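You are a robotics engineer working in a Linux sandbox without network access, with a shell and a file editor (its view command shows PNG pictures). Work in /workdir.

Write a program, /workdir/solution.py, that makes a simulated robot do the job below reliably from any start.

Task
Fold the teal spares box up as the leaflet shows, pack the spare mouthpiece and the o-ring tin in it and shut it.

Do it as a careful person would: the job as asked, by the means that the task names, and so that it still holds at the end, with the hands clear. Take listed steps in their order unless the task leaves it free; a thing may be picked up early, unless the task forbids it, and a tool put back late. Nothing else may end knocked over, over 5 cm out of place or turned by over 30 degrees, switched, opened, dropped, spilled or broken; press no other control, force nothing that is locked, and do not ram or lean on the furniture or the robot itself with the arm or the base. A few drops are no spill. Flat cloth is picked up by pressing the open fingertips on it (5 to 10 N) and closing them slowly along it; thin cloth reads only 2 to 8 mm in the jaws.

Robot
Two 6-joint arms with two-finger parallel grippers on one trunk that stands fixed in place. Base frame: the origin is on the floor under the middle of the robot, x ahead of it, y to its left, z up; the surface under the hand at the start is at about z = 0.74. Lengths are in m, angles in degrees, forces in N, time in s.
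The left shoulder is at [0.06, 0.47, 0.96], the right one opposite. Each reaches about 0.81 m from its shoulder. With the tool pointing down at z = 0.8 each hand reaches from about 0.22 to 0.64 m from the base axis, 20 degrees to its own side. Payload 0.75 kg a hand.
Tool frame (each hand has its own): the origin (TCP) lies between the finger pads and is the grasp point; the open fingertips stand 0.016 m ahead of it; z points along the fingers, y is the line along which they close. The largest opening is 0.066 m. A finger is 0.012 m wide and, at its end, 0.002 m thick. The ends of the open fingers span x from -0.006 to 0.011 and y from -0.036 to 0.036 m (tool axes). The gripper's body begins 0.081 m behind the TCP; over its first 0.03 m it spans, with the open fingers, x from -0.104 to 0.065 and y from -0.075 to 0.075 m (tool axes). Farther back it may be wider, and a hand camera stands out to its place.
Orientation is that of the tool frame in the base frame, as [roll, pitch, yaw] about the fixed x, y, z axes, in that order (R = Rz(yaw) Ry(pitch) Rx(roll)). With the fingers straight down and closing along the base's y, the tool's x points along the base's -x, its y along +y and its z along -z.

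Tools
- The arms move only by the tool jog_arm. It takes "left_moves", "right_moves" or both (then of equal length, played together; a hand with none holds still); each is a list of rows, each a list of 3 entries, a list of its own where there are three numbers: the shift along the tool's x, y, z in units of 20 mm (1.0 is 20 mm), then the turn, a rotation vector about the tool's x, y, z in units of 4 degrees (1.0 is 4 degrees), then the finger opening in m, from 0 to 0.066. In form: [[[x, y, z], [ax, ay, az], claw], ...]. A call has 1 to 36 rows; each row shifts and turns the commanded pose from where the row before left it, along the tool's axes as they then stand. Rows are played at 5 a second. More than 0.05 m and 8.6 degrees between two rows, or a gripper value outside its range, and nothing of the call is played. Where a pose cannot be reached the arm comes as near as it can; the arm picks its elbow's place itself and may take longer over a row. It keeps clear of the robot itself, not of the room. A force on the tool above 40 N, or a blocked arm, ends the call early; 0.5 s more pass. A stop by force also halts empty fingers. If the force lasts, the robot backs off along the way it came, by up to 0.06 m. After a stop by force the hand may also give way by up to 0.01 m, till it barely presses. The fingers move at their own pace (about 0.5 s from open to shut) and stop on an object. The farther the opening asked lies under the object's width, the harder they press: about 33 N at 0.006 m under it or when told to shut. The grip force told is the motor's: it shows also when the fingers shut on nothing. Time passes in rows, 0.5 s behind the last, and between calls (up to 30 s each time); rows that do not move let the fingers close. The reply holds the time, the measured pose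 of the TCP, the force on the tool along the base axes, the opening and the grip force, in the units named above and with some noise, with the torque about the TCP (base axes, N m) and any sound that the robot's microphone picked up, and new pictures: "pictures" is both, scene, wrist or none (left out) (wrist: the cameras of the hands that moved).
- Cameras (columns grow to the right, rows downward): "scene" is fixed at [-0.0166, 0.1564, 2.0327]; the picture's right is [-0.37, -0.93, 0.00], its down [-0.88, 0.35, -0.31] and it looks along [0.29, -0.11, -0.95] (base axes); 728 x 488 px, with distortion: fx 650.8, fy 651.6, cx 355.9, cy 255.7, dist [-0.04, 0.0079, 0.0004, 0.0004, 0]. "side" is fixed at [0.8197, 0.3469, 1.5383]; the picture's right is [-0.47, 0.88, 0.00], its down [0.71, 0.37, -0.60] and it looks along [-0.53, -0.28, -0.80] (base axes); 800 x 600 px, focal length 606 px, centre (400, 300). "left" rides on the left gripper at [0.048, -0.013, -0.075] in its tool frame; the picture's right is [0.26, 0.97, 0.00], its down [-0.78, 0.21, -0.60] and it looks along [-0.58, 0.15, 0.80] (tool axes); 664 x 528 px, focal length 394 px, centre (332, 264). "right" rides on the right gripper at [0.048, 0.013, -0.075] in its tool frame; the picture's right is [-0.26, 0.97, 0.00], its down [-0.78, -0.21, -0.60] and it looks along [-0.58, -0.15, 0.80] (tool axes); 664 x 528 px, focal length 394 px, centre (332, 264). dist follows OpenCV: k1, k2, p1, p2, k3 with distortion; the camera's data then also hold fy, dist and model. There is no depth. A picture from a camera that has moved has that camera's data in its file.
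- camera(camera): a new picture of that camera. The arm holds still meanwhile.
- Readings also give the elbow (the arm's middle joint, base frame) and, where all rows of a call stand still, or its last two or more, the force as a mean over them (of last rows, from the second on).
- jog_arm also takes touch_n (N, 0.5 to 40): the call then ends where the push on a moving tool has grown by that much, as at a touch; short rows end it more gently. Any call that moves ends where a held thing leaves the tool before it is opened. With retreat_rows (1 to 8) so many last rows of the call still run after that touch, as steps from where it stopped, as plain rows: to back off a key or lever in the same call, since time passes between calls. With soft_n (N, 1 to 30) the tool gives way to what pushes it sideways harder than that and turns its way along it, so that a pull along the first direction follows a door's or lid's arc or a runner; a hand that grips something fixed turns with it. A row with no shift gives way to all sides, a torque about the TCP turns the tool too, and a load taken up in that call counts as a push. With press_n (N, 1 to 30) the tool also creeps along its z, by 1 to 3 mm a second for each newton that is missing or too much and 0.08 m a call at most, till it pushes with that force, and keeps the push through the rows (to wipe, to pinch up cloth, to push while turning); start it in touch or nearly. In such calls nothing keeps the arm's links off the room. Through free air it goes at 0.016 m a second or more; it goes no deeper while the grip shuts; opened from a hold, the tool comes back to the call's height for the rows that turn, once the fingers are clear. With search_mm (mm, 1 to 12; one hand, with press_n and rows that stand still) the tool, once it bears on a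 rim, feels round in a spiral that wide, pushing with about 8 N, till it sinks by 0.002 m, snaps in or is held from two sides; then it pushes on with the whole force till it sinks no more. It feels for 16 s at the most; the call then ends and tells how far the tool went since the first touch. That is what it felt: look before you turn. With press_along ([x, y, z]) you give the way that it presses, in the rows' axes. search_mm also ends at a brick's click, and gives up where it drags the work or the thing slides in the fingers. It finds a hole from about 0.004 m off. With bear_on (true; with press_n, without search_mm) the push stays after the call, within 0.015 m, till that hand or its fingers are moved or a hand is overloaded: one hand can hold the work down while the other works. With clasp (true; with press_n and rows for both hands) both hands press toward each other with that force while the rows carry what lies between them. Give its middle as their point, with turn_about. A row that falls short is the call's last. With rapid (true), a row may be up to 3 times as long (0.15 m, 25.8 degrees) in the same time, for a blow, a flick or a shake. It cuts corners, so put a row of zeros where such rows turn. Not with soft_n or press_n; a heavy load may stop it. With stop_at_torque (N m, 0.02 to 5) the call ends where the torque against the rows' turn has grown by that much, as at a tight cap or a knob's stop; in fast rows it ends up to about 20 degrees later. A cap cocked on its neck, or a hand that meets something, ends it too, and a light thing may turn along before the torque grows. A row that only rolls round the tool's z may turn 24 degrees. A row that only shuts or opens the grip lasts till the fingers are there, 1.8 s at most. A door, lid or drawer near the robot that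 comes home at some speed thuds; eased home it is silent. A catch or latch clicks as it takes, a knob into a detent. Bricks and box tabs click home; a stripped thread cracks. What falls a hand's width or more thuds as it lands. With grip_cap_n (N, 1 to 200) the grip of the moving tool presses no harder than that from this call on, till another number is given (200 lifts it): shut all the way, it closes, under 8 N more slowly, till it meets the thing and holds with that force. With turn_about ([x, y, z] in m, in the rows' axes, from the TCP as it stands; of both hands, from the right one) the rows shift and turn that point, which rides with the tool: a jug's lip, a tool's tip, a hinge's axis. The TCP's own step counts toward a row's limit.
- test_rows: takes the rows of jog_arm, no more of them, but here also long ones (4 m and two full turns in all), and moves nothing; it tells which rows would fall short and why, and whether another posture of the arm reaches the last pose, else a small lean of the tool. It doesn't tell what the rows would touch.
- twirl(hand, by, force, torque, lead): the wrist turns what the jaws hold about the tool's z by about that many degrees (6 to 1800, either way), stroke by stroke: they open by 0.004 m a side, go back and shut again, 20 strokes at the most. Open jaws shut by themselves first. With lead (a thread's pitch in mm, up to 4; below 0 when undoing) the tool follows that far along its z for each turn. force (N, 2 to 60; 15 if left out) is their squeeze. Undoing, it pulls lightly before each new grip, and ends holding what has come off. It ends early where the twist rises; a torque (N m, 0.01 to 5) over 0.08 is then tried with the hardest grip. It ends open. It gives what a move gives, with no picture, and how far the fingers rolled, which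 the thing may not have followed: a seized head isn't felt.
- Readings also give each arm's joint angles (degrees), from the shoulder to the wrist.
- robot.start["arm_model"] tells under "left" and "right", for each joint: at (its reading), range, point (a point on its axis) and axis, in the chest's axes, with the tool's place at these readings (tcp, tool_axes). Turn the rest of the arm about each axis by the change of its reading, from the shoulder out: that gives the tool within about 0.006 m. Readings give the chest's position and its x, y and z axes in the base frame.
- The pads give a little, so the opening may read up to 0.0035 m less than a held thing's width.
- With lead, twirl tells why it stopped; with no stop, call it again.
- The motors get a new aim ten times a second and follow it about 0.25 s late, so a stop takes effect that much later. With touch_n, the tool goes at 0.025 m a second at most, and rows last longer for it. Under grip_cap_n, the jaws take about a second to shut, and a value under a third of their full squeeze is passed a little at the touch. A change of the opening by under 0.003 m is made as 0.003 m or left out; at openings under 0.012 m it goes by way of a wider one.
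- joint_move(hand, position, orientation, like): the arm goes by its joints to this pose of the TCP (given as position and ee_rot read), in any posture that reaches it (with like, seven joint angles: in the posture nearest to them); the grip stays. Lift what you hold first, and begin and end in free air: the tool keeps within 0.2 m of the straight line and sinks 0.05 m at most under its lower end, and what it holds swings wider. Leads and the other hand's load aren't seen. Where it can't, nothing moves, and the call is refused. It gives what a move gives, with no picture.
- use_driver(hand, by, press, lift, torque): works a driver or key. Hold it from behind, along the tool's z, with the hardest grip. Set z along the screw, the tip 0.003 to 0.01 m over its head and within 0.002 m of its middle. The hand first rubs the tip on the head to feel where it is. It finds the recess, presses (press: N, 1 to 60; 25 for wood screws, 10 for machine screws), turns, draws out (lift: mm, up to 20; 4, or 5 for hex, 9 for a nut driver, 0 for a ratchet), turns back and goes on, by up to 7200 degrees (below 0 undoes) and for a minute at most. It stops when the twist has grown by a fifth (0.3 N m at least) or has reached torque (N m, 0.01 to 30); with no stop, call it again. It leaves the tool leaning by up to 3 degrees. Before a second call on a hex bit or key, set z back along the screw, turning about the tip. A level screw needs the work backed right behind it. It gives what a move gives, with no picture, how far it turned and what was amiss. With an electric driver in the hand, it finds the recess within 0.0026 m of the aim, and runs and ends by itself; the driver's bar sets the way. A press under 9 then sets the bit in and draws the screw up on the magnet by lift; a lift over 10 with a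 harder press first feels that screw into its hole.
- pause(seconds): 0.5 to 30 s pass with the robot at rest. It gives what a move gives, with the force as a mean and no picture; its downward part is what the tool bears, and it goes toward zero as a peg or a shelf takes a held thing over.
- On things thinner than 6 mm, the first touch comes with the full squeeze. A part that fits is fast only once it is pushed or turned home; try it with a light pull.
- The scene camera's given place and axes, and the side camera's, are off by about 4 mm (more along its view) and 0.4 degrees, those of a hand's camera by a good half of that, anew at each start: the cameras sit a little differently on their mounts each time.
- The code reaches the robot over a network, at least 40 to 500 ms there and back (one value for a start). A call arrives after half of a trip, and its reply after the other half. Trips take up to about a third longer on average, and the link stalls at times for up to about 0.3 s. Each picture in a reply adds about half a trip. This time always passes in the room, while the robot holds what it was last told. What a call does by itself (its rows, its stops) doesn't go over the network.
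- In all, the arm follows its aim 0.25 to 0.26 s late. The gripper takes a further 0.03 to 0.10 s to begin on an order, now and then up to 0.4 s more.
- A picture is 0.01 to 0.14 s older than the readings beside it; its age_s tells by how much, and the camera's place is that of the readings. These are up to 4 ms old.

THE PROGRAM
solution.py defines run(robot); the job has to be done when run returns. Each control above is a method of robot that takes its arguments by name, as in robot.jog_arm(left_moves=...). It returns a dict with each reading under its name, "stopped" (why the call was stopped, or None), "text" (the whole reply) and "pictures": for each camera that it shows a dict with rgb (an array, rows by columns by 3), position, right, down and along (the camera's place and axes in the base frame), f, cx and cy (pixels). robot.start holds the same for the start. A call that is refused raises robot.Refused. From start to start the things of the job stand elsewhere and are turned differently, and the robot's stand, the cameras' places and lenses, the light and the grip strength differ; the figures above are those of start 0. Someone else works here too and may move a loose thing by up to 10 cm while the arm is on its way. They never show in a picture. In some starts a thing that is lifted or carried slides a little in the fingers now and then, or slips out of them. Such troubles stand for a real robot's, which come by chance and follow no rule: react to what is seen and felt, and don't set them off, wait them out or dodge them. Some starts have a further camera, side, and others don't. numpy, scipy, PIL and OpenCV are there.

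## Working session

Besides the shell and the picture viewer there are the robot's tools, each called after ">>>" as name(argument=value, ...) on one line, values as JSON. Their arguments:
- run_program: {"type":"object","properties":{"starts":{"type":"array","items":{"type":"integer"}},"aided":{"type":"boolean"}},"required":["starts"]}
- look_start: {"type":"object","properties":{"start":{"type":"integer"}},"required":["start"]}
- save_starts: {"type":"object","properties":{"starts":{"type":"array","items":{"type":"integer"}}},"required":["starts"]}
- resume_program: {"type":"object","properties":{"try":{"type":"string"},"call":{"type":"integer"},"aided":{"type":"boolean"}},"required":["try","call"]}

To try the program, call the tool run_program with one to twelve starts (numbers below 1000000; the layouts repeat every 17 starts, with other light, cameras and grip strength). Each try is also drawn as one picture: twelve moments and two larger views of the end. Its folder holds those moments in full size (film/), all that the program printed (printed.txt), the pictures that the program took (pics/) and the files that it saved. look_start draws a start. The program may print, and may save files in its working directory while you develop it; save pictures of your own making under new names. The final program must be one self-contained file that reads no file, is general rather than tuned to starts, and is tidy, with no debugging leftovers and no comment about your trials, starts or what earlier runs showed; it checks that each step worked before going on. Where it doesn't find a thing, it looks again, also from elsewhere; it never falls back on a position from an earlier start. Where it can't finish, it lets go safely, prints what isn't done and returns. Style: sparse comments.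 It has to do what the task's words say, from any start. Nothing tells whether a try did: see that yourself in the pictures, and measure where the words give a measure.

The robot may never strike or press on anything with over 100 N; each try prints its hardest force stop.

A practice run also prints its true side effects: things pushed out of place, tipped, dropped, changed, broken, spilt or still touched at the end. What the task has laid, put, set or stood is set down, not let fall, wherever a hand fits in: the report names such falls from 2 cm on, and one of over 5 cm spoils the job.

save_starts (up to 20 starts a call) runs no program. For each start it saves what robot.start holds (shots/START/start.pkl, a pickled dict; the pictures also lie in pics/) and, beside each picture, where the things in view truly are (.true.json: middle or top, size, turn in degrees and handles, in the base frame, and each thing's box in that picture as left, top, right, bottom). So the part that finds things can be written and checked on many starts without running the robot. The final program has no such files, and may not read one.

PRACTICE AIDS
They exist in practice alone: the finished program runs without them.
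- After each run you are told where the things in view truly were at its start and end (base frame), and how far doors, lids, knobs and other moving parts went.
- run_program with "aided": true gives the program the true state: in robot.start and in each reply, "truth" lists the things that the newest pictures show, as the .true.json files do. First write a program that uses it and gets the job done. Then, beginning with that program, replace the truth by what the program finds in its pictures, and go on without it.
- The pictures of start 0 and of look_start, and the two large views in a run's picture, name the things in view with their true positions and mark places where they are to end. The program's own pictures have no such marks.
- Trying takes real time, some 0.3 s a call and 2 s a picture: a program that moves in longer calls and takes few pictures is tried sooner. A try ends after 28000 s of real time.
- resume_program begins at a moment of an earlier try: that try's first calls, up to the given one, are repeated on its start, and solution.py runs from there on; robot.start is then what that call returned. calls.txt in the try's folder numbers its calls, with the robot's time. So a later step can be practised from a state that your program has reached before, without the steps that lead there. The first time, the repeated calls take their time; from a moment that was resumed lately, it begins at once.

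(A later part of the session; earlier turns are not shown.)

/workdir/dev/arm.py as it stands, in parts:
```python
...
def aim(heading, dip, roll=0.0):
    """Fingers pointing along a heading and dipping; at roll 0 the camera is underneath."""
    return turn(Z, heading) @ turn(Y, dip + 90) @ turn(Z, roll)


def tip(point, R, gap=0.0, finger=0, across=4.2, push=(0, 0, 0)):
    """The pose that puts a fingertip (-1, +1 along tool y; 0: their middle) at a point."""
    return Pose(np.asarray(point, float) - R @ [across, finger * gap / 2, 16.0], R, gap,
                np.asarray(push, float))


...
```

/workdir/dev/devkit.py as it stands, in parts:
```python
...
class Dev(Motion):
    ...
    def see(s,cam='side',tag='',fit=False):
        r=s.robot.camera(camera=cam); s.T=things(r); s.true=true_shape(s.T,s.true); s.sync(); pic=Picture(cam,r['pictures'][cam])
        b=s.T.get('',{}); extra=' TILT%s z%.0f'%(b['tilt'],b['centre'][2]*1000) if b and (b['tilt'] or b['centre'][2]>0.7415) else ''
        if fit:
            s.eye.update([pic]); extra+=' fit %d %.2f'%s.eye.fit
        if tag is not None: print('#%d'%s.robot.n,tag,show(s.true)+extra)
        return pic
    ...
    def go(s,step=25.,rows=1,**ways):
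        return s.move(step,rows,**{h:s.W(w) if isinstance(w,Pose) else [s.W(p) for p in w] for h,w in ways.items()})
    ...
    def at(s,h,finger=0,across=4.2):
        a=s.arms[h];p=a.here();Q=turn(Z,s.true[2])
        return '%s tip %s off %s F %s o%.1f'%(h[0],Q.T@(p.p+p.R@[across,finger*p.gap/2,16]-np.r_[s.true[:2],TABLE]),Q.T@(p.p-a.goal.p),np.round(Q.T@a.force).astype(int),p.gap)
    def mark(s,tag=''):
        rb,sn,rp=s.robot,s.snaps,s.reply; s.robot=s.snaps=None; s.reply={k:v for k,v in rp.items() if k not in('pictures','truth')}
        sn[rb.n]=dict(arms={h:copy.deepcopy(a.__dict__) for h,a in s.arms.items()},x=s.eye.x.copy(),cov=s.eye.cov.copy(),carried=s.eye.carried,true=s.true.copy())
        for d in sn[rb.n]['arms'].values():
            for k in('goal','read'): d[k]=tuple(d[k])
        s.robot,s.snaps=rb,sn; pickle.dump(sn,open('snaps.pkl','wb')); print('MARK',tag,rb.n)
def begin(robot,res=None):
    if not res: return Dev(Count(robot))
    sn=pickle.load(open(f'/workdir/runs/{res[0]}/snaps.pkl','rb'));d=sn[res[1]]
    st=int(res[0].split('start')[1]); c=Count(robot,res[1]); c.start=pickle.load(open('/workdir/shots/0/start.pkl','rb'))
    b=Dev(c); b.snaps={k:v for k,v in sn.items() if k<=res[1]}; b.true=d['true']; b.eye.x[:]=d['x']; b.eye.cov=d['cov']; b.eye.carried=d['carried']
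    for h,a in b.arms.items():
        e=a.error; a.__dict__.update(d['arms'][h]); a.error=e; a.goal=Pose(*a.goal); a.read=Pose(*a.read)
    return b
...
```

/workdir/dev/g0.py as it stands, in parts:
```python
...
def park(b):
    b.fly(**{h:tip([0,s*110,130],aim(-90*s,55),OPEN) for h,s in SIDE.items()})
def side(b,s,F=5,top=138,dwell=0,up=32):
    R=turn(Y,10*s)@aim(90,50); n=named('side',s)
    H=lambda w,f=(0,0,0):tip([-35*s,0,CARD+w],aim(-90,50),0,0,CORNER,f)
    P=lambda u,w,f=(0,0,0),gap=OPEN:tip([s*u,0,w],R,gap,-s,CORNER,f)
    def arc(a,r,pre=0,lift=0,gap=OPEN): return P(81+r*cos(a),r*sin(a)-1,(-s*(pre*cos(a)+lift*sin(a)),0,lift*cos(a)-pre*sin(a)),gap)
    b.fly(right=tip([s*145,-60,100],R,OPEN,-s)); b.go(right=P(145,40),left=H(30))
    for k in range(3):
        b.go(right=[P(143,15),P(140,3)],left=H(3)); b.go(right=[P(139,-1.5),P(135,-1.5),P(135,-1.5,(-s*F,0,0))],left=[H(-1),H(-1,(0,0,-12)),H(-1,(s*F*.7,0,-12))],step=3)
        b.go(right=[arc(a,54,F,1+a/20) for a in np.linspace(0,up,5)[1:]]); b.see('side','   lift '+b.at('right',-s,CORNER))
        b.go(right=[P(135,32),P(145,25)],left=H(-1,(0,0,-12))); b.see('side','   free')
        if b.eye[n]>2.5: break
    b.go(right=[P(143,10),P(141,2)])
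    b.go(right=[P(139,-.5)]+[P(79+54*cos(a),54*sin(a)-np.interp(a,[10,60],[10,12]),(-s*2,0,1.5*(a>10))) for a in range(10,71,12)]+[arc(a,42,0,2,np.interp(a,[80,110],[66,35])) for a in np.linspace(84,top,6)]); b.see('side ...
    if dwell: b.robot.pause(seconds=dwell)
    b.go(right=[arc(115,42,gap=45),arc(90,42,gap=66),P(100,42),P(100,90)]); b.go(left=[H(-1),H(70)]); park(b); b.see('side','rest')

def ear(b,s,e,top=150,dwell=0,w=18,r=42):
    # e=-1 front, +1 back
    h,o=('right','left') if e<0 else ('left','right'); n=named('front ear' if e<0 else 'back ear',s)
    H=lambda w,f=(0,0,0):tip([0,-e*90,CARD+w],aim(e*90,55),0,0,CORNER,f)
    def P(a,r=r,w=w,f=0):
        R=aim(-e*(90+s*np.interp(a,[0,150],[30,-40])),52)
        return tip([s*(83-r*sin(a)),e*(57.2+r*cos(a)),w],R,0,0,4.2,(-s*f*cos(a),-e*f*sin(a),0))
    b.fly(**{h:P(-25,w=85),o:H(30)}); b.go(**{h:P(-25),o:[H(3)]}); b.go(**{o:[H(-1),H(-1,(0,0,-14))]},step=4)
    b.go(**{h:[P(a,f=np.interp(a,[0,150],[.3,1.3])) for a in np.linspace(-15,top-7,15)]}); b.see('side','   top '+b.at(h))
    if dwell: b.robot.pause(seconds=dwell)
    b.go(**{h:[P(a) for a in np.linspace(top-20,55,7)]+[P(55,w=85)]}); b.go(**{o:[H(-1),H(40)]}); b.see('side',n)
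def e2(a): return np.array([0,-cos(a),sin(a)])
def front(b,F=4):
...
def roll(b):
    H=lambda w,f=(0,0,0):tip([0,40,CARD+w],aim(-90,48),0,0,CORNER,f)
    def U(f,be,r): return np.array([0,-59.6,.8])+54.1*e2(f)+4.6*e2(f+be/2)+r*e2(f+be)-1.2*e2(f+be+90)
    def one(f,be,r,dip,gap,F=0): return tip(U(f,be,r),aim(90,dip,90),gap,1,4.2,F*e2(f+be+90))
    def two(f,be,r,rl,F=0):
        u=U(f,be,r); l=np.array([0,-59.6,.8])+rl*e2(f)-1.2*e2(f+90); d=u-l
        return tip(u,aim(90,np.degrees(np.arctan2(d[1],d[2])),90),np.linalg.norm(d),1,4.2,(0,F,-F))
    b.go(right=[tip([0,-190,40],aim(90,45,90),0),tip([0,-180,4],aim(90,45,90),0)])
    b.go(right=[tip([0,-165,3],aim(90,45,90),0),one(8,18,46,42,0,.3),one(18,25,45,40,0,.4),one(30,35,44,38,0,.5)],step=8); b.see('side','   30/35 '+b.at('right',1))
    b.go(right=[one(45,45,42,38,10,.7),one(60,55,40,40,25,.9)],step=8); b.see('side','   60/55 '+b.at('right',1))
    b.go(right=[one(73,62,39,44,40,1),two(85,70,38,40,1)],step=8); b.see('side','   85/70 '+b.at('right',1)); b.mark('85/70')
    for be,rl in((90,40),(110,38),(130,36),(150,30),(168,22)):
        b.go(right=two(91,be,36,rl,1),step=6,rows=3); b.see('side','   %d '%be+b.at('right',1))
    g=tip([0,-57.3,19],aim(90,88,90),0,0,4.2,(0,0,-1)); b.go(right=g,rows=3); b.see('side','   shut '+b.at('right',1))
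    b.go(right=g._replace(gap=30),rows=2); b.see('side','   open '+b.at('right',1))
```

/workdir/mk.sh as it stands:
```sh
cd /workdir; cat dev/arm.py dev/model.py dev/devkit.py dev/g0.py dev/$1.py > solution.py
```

>>> resume_program(try="016_start0", call=105, aided=true)

```text
start 0: the program ran to its end; ended at 235 s after 21 calls; force stops 1, the hardest at 40 N; side effects: parcel is still touched; parcel inner is still touched; picture: runs/017_start0/film.png
truly, at the start (base frame, m): teal spares box middle [0.359, -0.031, 0.741], turned -12.0 degrees; spare mouthpiece middle [0.379, 0.291, 0.749], turned 10.0 degrees; teal spares box inside top [0.359, -0.029, 0.742], turned -12.0 degrees; o-ring tin middle [0.393, -0.251, 0.748], turned -88.0 degrees; teal spares box lid middle [0.395, 0.135, 0.741], turned to -0.0 degrees (shut 90.0, open 0.0); teal spares box lid flap middle [0.412, 0.212, 0.741], turned to -0.0 degrees (shut 90.0, open 0.0); teal spares box left lid wing middle [0.301, 0.159, 0.741], turned to 0.0 degrees (shut 90.0, open 0.0); teal spares box back wall middle [0.378, 0.054, 0.741], turned to -0.0 degrees (shut 90.0, open 0.0); teal spares box right lid wing middle [0.491, 0.118, 0.741], turned to 0.0 degrees (shut 90.0, open 0.0); teal spares box inner wall middle [0.328, -0.172, 0.741], turned to -0.0 degrees (shut 90.0, open 0.0); teal spares box wall top middle [0.334, -0.144, 0.741], turned to -0.0 degrees (shut 90.0, open 0.0); teal spares box left back ear middle [0.272, 0.076, 0.741], turned to 0.0 degrees (shut 90.0, open 0.0); teal spares box front wall middle [0.341, -0.115, 0.741], turned to -0.0 degrees (shut 90.0, open 0.0); teal spares box right front ear middle [0.446, -0.138, 0.741], turned to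 -0.0 degrees (shut 90.0, open 0.0); teal spares box right back ear middle [0.483, 0.031, 0.741], turned to 0.0 degrees (shut 90.0, open 0.0); teal spares box left front ear middle [0.235, -0.092, 0.741], turned to -0.0 degrees (shut 90.0, open 0.0)
truly, at the end (base frame, m): teal spares box middle [0.414, -0.008, 0.741], turned -2.0 degrees; spare mouthpiece middle [0.379, 0.291, 0.749], turned 10.0 degrees; teal spares box inside top [0.414, -0.007, 0.742], turned -2.0 degrees; o-ring tin middle [0.393, -0.251, 0.748], turned -88.0 degrees; teal spares box inner wall middle [0.413, -0.047, 0.793], turned to 31.1 degrees (shut 90.0, open 0.0); teal spares box wall top middle [0.412, -0.075, 0.795], turned to 75.3 degrees (shut 90.0, open 0.0); teal spares box back wall middle [0.417, 0.079, 0.741], turned to 0.5 degrees (shut 90.0, open 0.0); teal spares box front wall middle [0.412, -0.073, 0.768], turned to 79.5 degrees (shut 90.0, open 0.0); teal spares box right back ear middle [0.47, 0.055, 0.768], turned to 75.4 degrees (shut 90.0, open 0.0); teal spares box right front ear middle [0.464, -0.067, 0.768], turned to 90.0 degrees (shut 90.0, open 0.0); teal spares box left back ear middle [0.363, 0.057, 0.768], turned to 78.0 degrees (shut 90.0, open 0.0); teal spares box left front ear middle [0.36, -0.064, 0.768], turned to 90.1 degrees (shut 90.0, open 0.0); teal spares box right side middle [0.495, -0.011, 0.768], turned to 88.9 degrees (shut 90.0, open 0.0); teal spares box left side middle [0.333, -0.005, 0.768], turned to 88.9 degrees (shut 90.0, open 0.0); teal spares box lid middle [0.42, 0.161, 0.741], turned to -0.6 degrees (shut 90.0, open 0.0); teal spares box right lid wing middle [0.517, 0.161, 0.741], turned to 0.1 degrees (shut 90.0, open 0.0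)
truly, parts that move: teal spares box lid turns from 90 (shut) to 0 (open) degrees: -0 at the start, -0.6 to 0.4 on the way, -0.6 at the end; teal spares box lid flap turns from 90 (shut) to 0 (open) degrees: -0 at the start, -0 to -0 on the way, -0 at the end; teal spares box left lid wing turns from 90 (shut) to 0 (open) degrees: 0 at the start, 0 to 0.4 on the way, 0.4 at the end; teal spares box back wall turns from 90 (shut) to 0 (open) degrees: -0 at the start, -0.7 to 0.5 on the way, 0.5 at the end; teal spares box right lid wing turns from 90 (shut) to 0 (open) degrees: 0 at the start, 0 to 0.2 on the way, 0.1 at the end; teal spares box inner wall turns from 90 (shut) to 0 (open) degrees: -0 at the start, -0 to 33.7 on the way, 31.1 at the end; teal spares box wall top turns from 90 (shut) to 0 (open) degrees: -0 at the start, -0 to 75.3 on the way, 75.3 at the end; teal spares box left back ear turns from 90 (shut) to 0 (open) degrees: 0 at the start, -0.5 to 154.1 on the way, 78 at the end
r tip [   1.7 -171.5    0.2] off [1.6 0.  1.7] F [-2 -8 -1] o65.9
#110    lift r tip [  -2.3 -146.2   43.4] off [-2.3  1.6 -1.1] F [-1 -4  1] o65.9 [410.4 -14.0 -2.3] FW7 WT27 IW22 S+75 F+75 B+76 S-76 F-79 B-78
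#112    free [410.3 -14.1 -2.3] WT8 IW6 S+75 F+75 B+76 S-76 F-79 B-78
MARK front 112
#115    30/35 r tip [   0.6 -129.9   70.3] off [ 0.5 -0.7 -0.3] F [ 1 -2 -3] o0.0 [410.3 -13.8 -2.3] FW26 WT24 IW18 S+75 F+75 B+76 S-76 F-79 B-78
#117    60/55 r tip [ -0.2 -71.   88.7] off [-0.2  0.2 -0.2] F [-3 -3  2] o24.5 [410.3 -13.7 -2.4] FW69 WT20 IW15 S+74 F+83 B+76 S-76 F-84 B-78
#119    85/70 r tip [  0.6 -26.4  77.3] off [0.7 1.6 1.2] F [-2 -2  3] o51.1 [410.2 -13.6 -2.4] FW94 WT29 IW21 S+75 F+106 B+76 S-76 F-107 B-78
MARK 85/70 119
#121    90 r tip [  1.9 -17.5  63.1] off [1.9 1.9 4.3] F [-3 -5  5] o44.3 [410.2 -13.5 -2.5] FW99 WT44 IW24 S+77 F+126 B+76 S-77 F-126 B-78
#123    110 r tip [  2.5 -16.4  61.4] off [ 2.3  4.5 15.3] F [ -8 -11  17] o39.2 [410.3 -13.4 -2.4] FW99 WT44 IW26 S+78 F+130 B+76 S-78 F-130 B-78
#125    130 r tip [ 11.7 -23.9  57.5] off [11.1  1.7 22.8] F [-4 -4 10] o33.8 [412.6 -10.3 -2.1] FW93 WT53 IW34 S+84 F+122 B+76 S-84 F-122 B-78
FAILED stopped in row 3 (right hand): the force on the tool passed its limit at 40 N (the readings are from after the stop); the commanded pose is now the measured one
```

```bash
cd /workdir
python3 - <<'E'
s=open('dev/g0.py').read()
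i=s.index("    b.go(right=[tip([0,-190,40]")
s=s[:i]+'''    T=lambda v,w,dip,gap=0,f=(0,0,0):tip([0,v,w],aim(90,dip,90),gap,-1,4.2,f)
    b.go(right=[T(-190,40,45),T(-180,4,45)])
    b.go(right=[T(-165,3,45),T(-158,26,42),T(-146,48,40),T(-128,70,38),T(-100,85,38),T(-75,90,38)],step=10); b.see('side','   high '+b.at('right',1))
    b.go(right=[T(-120,75,38),T(-150,40,38)]); b.see('side','   rest')
    L=lambda f,r:(np.array([0,-59.6,.8])+r*e2(f)-1.5*e2(f+90))[1:]
    b.go(right=[T(-125,28,33),T(-100,30,30),T(*L(60,42),25,0,(0,1,.5)),T(*L(72,42),18,0,(0,2,.5)),T(*L(83,42),14,0,(0,2.5,0))],step=10); b.see('side','   up '+b.at('right',-1))
    b.go(right=T(*L(83,42),14,60,(0,2.5,0)),rows=4); b.see('side','   open '+b.at('right',-1)); b.mark('open')
    for f,be,r,rl in((83,50,43,42),(84,70,40,42),(85,90,37,41),(87,110,35,38),(89,130,34,35),(90,150,33,30),(91,168,33,24)):
        b.go(right=two(f,be,r,rl,1),step=6,rows=3); b.see('side','   %d '%be+b.at('right',1))
    g=tip([0,-57.3,22],aim(90,88,90),0,0,4.2,(0,0,-1)); b.go(right=g,rows=3); b.see('side','   shut '+b.at('right',1))
    b.go(right=g._replace(gap=30),rows=2); b.see('side','   open '+b.at('right',1))
'''
s=s.replace("b.see('side','   top '+b.at(h))","b.see('side',None)").replace("b.see('side','   free')","b.see('side',None)")
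open('dev/g0.py','w').write(s)
E
cat > dev/f3.py <<'E'
RES=('014_start0',31)
def main(robot):
    b=begin(robot,RES)
    for s in(1,-1): side(b,s,5,146,30)
    b.mark('sides')
    for e in(-1,1):
        for s in(1,-1): ear(b,s,e)
        park(b)
    b.mark('ears'); front(b); b.mark('front'); roll(b); b.mark('rolled')
E
sh mk.sh f3
```

```text
(no output)
```

>>> resume_program(try="014_start0", call=31, aided=true)

```text
start 0: the program ran to its end; ended at 199 s after 56 calls; force stops 1, the hardest at 67 N; side effects: none; picture: runs/018_start0/film.png
truly, at the start (base frame, m): teal spares box middle [0.359, -0.031, 0.741], turned -12.0 degrees; spare mouthpiece middle [0.379, 0.291, 0.749], turned 10.0 degrees; teal spares box inside top [0.359, -0.029, 0.742], turned -12.0 degrees; o-ring tin middle [0.393, -0.251, 0.748], turned -88.0 degrees; teal spares box lid middle [0.395, 0.135, 0.741], turned to -0.0 degrees (shut 90.0, open 0.0); teal spares box lid flap middle [0.412, 0.212, 0.741], turned to -0.0 degrees (shut 90.0, open 0.0); teal spares box left lid wing middle [0.301, 0.159, 0.741], turned to 0.0 degrees (shut 90.0, open 0.0); teal spares box back wall middle [0.378, 0.054, 0.741], turned to -0.0 degrees (shut 90.0, open 0.0); teal spares box right lid wing middle [0.491, 0.118, 0.741], turned to 0.0 degrees (shut 90.0, open 0.0); teal spares box inner wall middle [0.328, -0.172, 0.741], turned to -0.0 degrees (shut 90.0, open 0.0); teal spares box wall top middle [0.334, -0.144, 0.741], turned to -0.0 degrees (shut 90.0, open 0.0); teal spares box left back ear middle [0.272, 0.076, 0.741], turned to 0.0 degrees (shut 90.0, open 0.0); teal spares box front wall middle [0.341, -0.115, 0.741], turned to -0.0 degrees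 (shut 90.0, open 0.0); teal spares box right front ear middle [0.446, -0.138, 0.741], turned to -0.0 degrees (shut 90.0, open 0.0); teal spares box right back ear middle [0.483, 0.031, 0.741], turned to 0.0 degrees (shut 90.0, open 0.0); teal spares box left front ear middle [0.235, -0.092, 0.741], turned to -0.0 degrees (shut 90.0, open 0.0)
truly, at the end (base frame, m): teal spares box middle [0.4, -0.02, 0.741], turned -4.0 degrees; spare mouthpiece middle [0.379, 0.291, 0.749], turned 10.0 degrees; teal spares box inside top [0.4, -0.019, 0.742], turned -4.0 degrees; o-ring tin middle [0.393, -0.251, 0.748], turned -88.0 degrees; teal spares box left front ear middle [0.308, -0.101, 0.768], turned to -6.9 degrees (shut 90.0, open 0.0); teal spares box right back ear middle [0.497, 0.059, 0.766], turned to -10.9 degrees (shut 90.0, open 0.0); teal spares box inner wall middle [0.39, -0.165, 0.742], turned to 0.4 degrees (shut 90.0, open 0.0); teal spares box wall top middle [0.392, -0.136, 0.741], turned to 1.1 degrees (shut 90.0, open 0.0); teal spares box front wall middle [0.394, -0.107, 0.741], turned to -0.7 degrees (shut 90.0, open 0.0); teal spares box right side middle [0.486, -0.026, 0.768], turned to 77.8 degrees (shut 90.0, open 0.0); teal spares box right lid wing middle [0.508, 0.146, 0.741], turned to 0.1 degrees (shut 90.0, open 0.0); teal spares box back wall middle [0.405, 0.066, 0.741], turned to 0.2 degrees (shut 90.0, open 0.0); teal spares box lid middle [0.411, 0.149, 0.741], turned to 0.0 degrees (shut 90.0, open 0.0); teal spares box left side middle [0.318, -0.015, 0.768], turned to 87.1 degrees (shut 90.0, open 0.0); teal spares box right front ear middle [0.454, -0.088, 0.774], turned to 76.5 degrees (shut 90.0, open 0.0); teal spares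 box left back ear middle [0.32, 0.071, 0.767], turned to -6.9 degrees (shut 90.0, open 0.0)
truly, parts that move: teal spares box lid turns from 90 (shut) to 0 (open) degrees: -0 at the start, -0.1 to 0.4 on the way, 0 at the end; teal spares box lid flap turns from 90 (shut) to 0 (open) degrees: -0 at the start, -0 to -0 on the way, -0 at the end; teal spares box left lid wing turns from 90 (shut) to 0 (open) degrees: 0 at the start, 0 to 0.4 on the way, 0.4 at the end; teal spares box back wall turns from 90 (shut) to 0 (open) degrees: -0 at the start, -0 to 0.4 on the way, 0.2 at the end; teal spares box right lid wing turns from 90 (shut) to 0 (open) degrees: 0 at the start, 0 to 0.2 on the way, 0.1 at the end; teal spares box inner wall turns from 90 (shut) to 0 (open) degrees: -0 at the start, -0 to 0.4 on the way, 0.4 at the end; teal spares box wall top turns from 90 (shut) to 0 (open) degrees: -0 at the start, -0 to 1.1 on the way, 1.1 at the end; teal spares box left back ear turns from 90 (shut) to 0 (open) degrees: 0 at the start, -19.7 to 0.1 on the way, -6.9 at the end
#37    lift r tip [126.5  -0.1  27.3] off [-0.3 -0.2 -0.4] F [11  2  0] o65.9 [400.6 -22.5 -3.3] S+32
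#42    top r tip [50.9 -0.8 21.8] off [ 4.9 -0.7 -0.9] F [5 3 4] o34.2 [400.4 -22.4 -3.2] S+145 F+-13 B+-13
#47 rest [399.7 -22.4 -3.3] S+88 F+-11 B+-11
#53    lift r tip [-103.4   -6.    29.6] off [23.  -7.7  2.1] F [ 0  0 -2] o65.9 [399.7 -22.6 -3.3] S+88 F+-11 B+-11 S-1
#59    lift r tip [-122.8    1.4   31.7] off [3.9 0.7 4.1] F [-6 -1  1] o65.9 [399.7 -22.2 -3.3] S+88 F+-11 B+-11 S-37
#64    top r tip [-48.5   2.1  23.8] off [-2.6  2.1  1.2] F [-5 -4  6] o34.2 [399.8 -20.5 -3.8] S+88 F+-11 B+-11 S-143 F--9 B--9
#69 rest [399.4 -19.7 -3.7] S+88 F+-11 B+-11 S-143 F--7 B--7
MARK sides 69
#77 front ear+ [399.8 -19.9 -3.7] FW-1 WT1 S+78 F+76 B+-11 S-87 F--7 B--7
   TEXT right hand out of reach, approached as far as the arm can: row 1 (row 1: joint 6 at its end (1 is at the shoulder); short by 0.012 m and 1.0 degrees)
   TEXT right hand out of reach, approached as far as the arm can: row 4 (row 4: the arm would meet the robot's body; short by 0.005 m and 2.0 degrees)
#85 front ear- [399.8 -20.1 -3.7] WT1 S+78 F+76 B+-11 S-87 F--7 B--7
FAILED stopped in row 13 (right hand): the force on the tool passed its limit at 67 N (the readings are from after the stop); the commanded pose is now the measured one
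```

```bash
cd /workdir; ls
```

```text
dev
mk.sh
pics
runs
shots
solution.py
start0
tmp
```

```bash
cd /workdir; cat dev/arm.py
```

```text
from collections import namedtuple

import cv2
import numpy as np
from scipy.ndimage import map_coordinates
from scipy.spatial.transform import Rotation

# Lengths are in mm and angles in degrees; metres appear only at the robot's interface.
HANDS = ('left', 'right')
TABLE = 740.0
OPEN = 66.0
Pose = namedtuple('Pose', 'p R gap push', defaults=[np.zeros(3)])


class Failed(Exception):
    pass


def unit(v):
    v = np.asarray(v, float)
    return v / np.linalg.norm(v)


def turn(axis, angle):
    return Rotation.from_rotvec(unit(axis) * angle, degrees=True).as_matrix()


def cos(a):
    return np.cos(np.radians(a))


def sin(a):
    return np.sin(np.radians(a))


X, Y, Z = np.eye(3)


def aim(heading, dip, roll=0.0):
    """Fingers pointing along a heading and dipping; at roll 0 the camera is underneath."""
    return turn(Z, heading) @ turn(Y, dip + 90) @ turn(Z, roll)


def tip(point, R, gap=0.0, finger=0, across=4.2, push=(0, 0, 0)):
    """The pose that puts a fingertip (-1, +1 along tool y; 0: their middle) at a point."""
    return Pose(np.asarray(point, float) - R @ [across, finger * gap / 2, 16.0], R, gap,
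                np.asarray(push, float))


# ---------------------------------------------------------------- arms

UPPER, FORE, HAND, CRANK = 305.9, 300.0, 199.7, 11.3
STIFFNESS = np.array([60.0, 175.0, 150.0, 45.0, 100.0, 30.0])


class Arm:
    """Kinematics of one arm, with the errors of its readings and its joint friction."""

    def __init__(self, name):
        self.name = name
        self.side = 1 if name == 'left' else -1
        self.shoulder = np.array([60.0, 470.0 * self.side, 960.0])
        self.error = np.zeros(12)
        self.sag = np.array([0.0, 1.05, 0.5, 0.0, 0.0, 0.0])
        self.friction = np.array([0.25, 0.68, 0.42, 0.15, 0.12, 0.35])
        self.slack, self.bent = np.zeros(6), np.zeros(6)
        self.command = self.goal = self.joints = self.read = None

    def inverse(self, p, R):
        w = p - HAND * R[:, 2] - self.shoulder
        d = np.linalg.norm(w)
        if d > UPPER + FORE - 2:
            raise Failed('the %s hand cannot reach' % self.name)
        heading, rise = np.degrees([np.arctan2(w[1], w[0]), np.arcsin(w[2] / d)])
        a = np.degrees(np.arccos((UPPER ** 2 + d * d - FORE ** 2) / (2 * UPPER * d)))
        b = np.degrees(np.arccos((FORE ** 2 + d * d - UPPER ** 2) / (2 * FORE * d)))
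        M = aim(heading, b - rise).T @ R
        wrist = np.degrees([np.arctan2(M[1, 2], M[0, 2]), np.arccos(np.clip(M[2, 2], -1, 1)),
                            np.arctan2(M[2, 1], -M[2, 0])])
        return np.r_[-self.side * heading, 90 - rise - a - CRANK, a + b + CRANK, wrist]

    def forward(self, q):
        heading = -self.side * q[0]
        upper, fore = aim(heading, q[1] + CRANK - 90), aim(heading, q[1] + q[2] - 90)
        R = fore @ Rotation.from_euler('ZYZ', q[3:], degrees=True).as_matrix()
        return self.shoulder + UPPER * upper[:, 2] + FORE * fore[:, 2] + HAND * R[:, 2], R

    def true_pose(self, q, error=None):
        e = self.error if error is None else error
        p, R = self.forward(q + e[:6])
        return p + R @ e[6:9] + e[9:], R

    def joints_for(self, pose):
        e = self.error
        return self.inverse(pose.p - pose.R @ e[6:9] - e[9:], pose.R) - e[:6]

    def take(self, reply):
        p = 1000 * np.array(reply[self.name + '_position'])
        R = Rotation.from_euler('xyz', reply[self.name + '_ee_rot'], degrees=True).as_matrix()
        self.read = Pose(p, R, 1000 * reply[self.name + '_opening'])
        self.force = np.array(reply[self.name + '_wrist_force'])

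    def here(self):
        return Pose(*self.true_pose(self.inverse(*self.read[:2])), self.read.gap)

    def restart(self):
        self.command = self.read[:2]
        self.joints = self.inverse(*self.command)
        self.goal = self.here()._replace(gap=(self.goal or self.read).gap)
        self.slack[:] = 0

    def levers(self, q):
        elbow, fore = UPPER * sin(q[1] + CRANK), FORE * cos(q[1] + q[2] - 90)
        hand = HAND * self.forward(q)[1][:, 2] @ aim(-self.side * q[0], 0)[:, 2]
        return np.array([1, (elbow + fore + 0.15 * hand) / 450, (fore + 0.4 * hand) / 280, 1, 1, 1])

    def bend(self, q, push):
        """How far the soft joints' aims must lie ahead for the fingertips to push with that force."""
        if not push.any():
            return np.zeros(6)
        ends = [p + 16 * R[:, 2] for p, R in map(self.forward, np.vstack([q, q + 0.01 * np.eye(6)]))]
        return np.degrees((np.array(ends[1:]) - ends[0]) / np.radians(0.01) / 1000 @ push / STIFFNESS)

    def learn(self):
        """Adapts sag and friction to where a free move came to rest."""
        miss = np.clip(self.inverse(*self.read[:2]) - self.joints, -0.5, 0.5)
        self.sag += 0.2 * miss
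        self.friction = np.clip(self.friction - 0.15 * miss * self.slack, 0, 1.2)

    def row(self, pose):
        """The jog row to a true pose; each joint's aim leads by its friction."""
        q = self.joints_for(pose)
        bend = self.bend(q, pose.push)
        self.slack = np.clip(self.slack + (q + bend - self.joints - self.bent) / 0.1, -1, 1)
        lead = self.slack * self.friction - self.sag * self.levers(q)
        p0, R0 = self.command
        p, R = self.command = self.forward(q + bend + lead)
        self.joints, self.bent, self.goal = q, bend, pose
        spin = Rotation.from_matrix(R0.T @ R).as_rotvec(degrees=True)
        return [(R0.T @ (p - p0) / 20).tolist(), (spin / 4).tolist(), float(np.clip(pose.gap, 0, OPEN)) / 1000]


def between(a, b, t):
    spin = Rotation.from_matrix(a.R.T @ b.R).as_rotvec()
    return Pose(a.p + t * (b.p - a.p), a.R @ Rotation.from_rotvec(t * spin).as_matrix(),
                a.gap + t * (b.gap - a.gap), a.push + t * (b.push - a.push))


class Motion:
    def __init__(self, robot):
        self.robot = robot
        self.arms = {h: Arm(h) for h in HANDS}
        self.take(robot.start)
        for arm in self.arms.values():
            arm.restart()

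    def take(self, reply):
        self.reply = reply
        for arm in self.arms.values():
            arm.take(reply)

    def play(self, paths):
        count = len(next(iter(paths.values())))
        for i in range(0, count, 36):
            rows = {h + '_moves': [self.arms[h].row(p) for p in path[i:i + 36]] for h, path in paths.items()}
            self.take(self.robot.jog_arm(**rows))
            if self.reply['stopped']:
                raise Failed(self.reply['stopped'])
        return True

    def move(self, step=25.0, rows=1, **ways):
        """Straight lines through the given true poses, both hands in time with each other."""
        ways = {h: [w] if isinstance(w, Pose) else w for h, w in ways.items()}
        paths = {h: [] for h in ways}
        last = {h: self.arms[h].goal for h in ways}
        for k in range(max(map(len, ways.values()))):
            target = {h: way[min(k, len(way) - 1)] for h, way in ways.items()}
            n = rows
            for h, b in target.items():
                angle = np.degrees(Rotation.from_matrix(last[h].R.T @ b.R).magnitude())
                n = max(n, int(np.ceil(max(np.linalg.norm(b.p - last[h].p) / step, angle / 6,
                                               np.linalg.norm(b.push - last[h].push) / 5) - 1e-6)))
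            for h, b in target.items():
                paths[h] += [between(last[h], b, (i + 1) / n) for i in range(n)]
            last = target
        return self.play(paths)

    def swing(self, **targets):
        """Through free air, by the joints."""
        ends = {h: (self.arms[h].joints, self.arms[h].joints_for(t)) for h, t in targets.items()}
        n = 1 + int(max(np.max(abs(b - a) / [4, 4, 4, 8, 6, 8]) for a, b in ends.values()))
        ways = {h: [Pose(*self.arms[h].true_pose(a + (b - a) * t), targets[h].gap)
                    for t in np.r_[1:n, n - 0.4, n - 0.1, n] / n] for h, (a, b) in ends.items()}
        if self.move(step=36, **ways):
            for h in targets:
                self.arms[h].learn()

    def place(self, hand, pose):
        """An absolute move, after which the commanded pose is known again."""
        arm = self.arms[hand]
        q = arm.joints_for(pose)
        p, R = arm.forward(q)
        self.take(self.robot.joint_move(hand=hand, position=(p / 1000).tolist(),
                                        orientation=Rotation.from_matrix(R).as_euler('xyz', degrees=True).tolist()))
        arm.command, arm.joints, arm.goal = (p, R), q, pose._replace(gap=arm.goal.gap)
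        arm.slack[:] = 0
```

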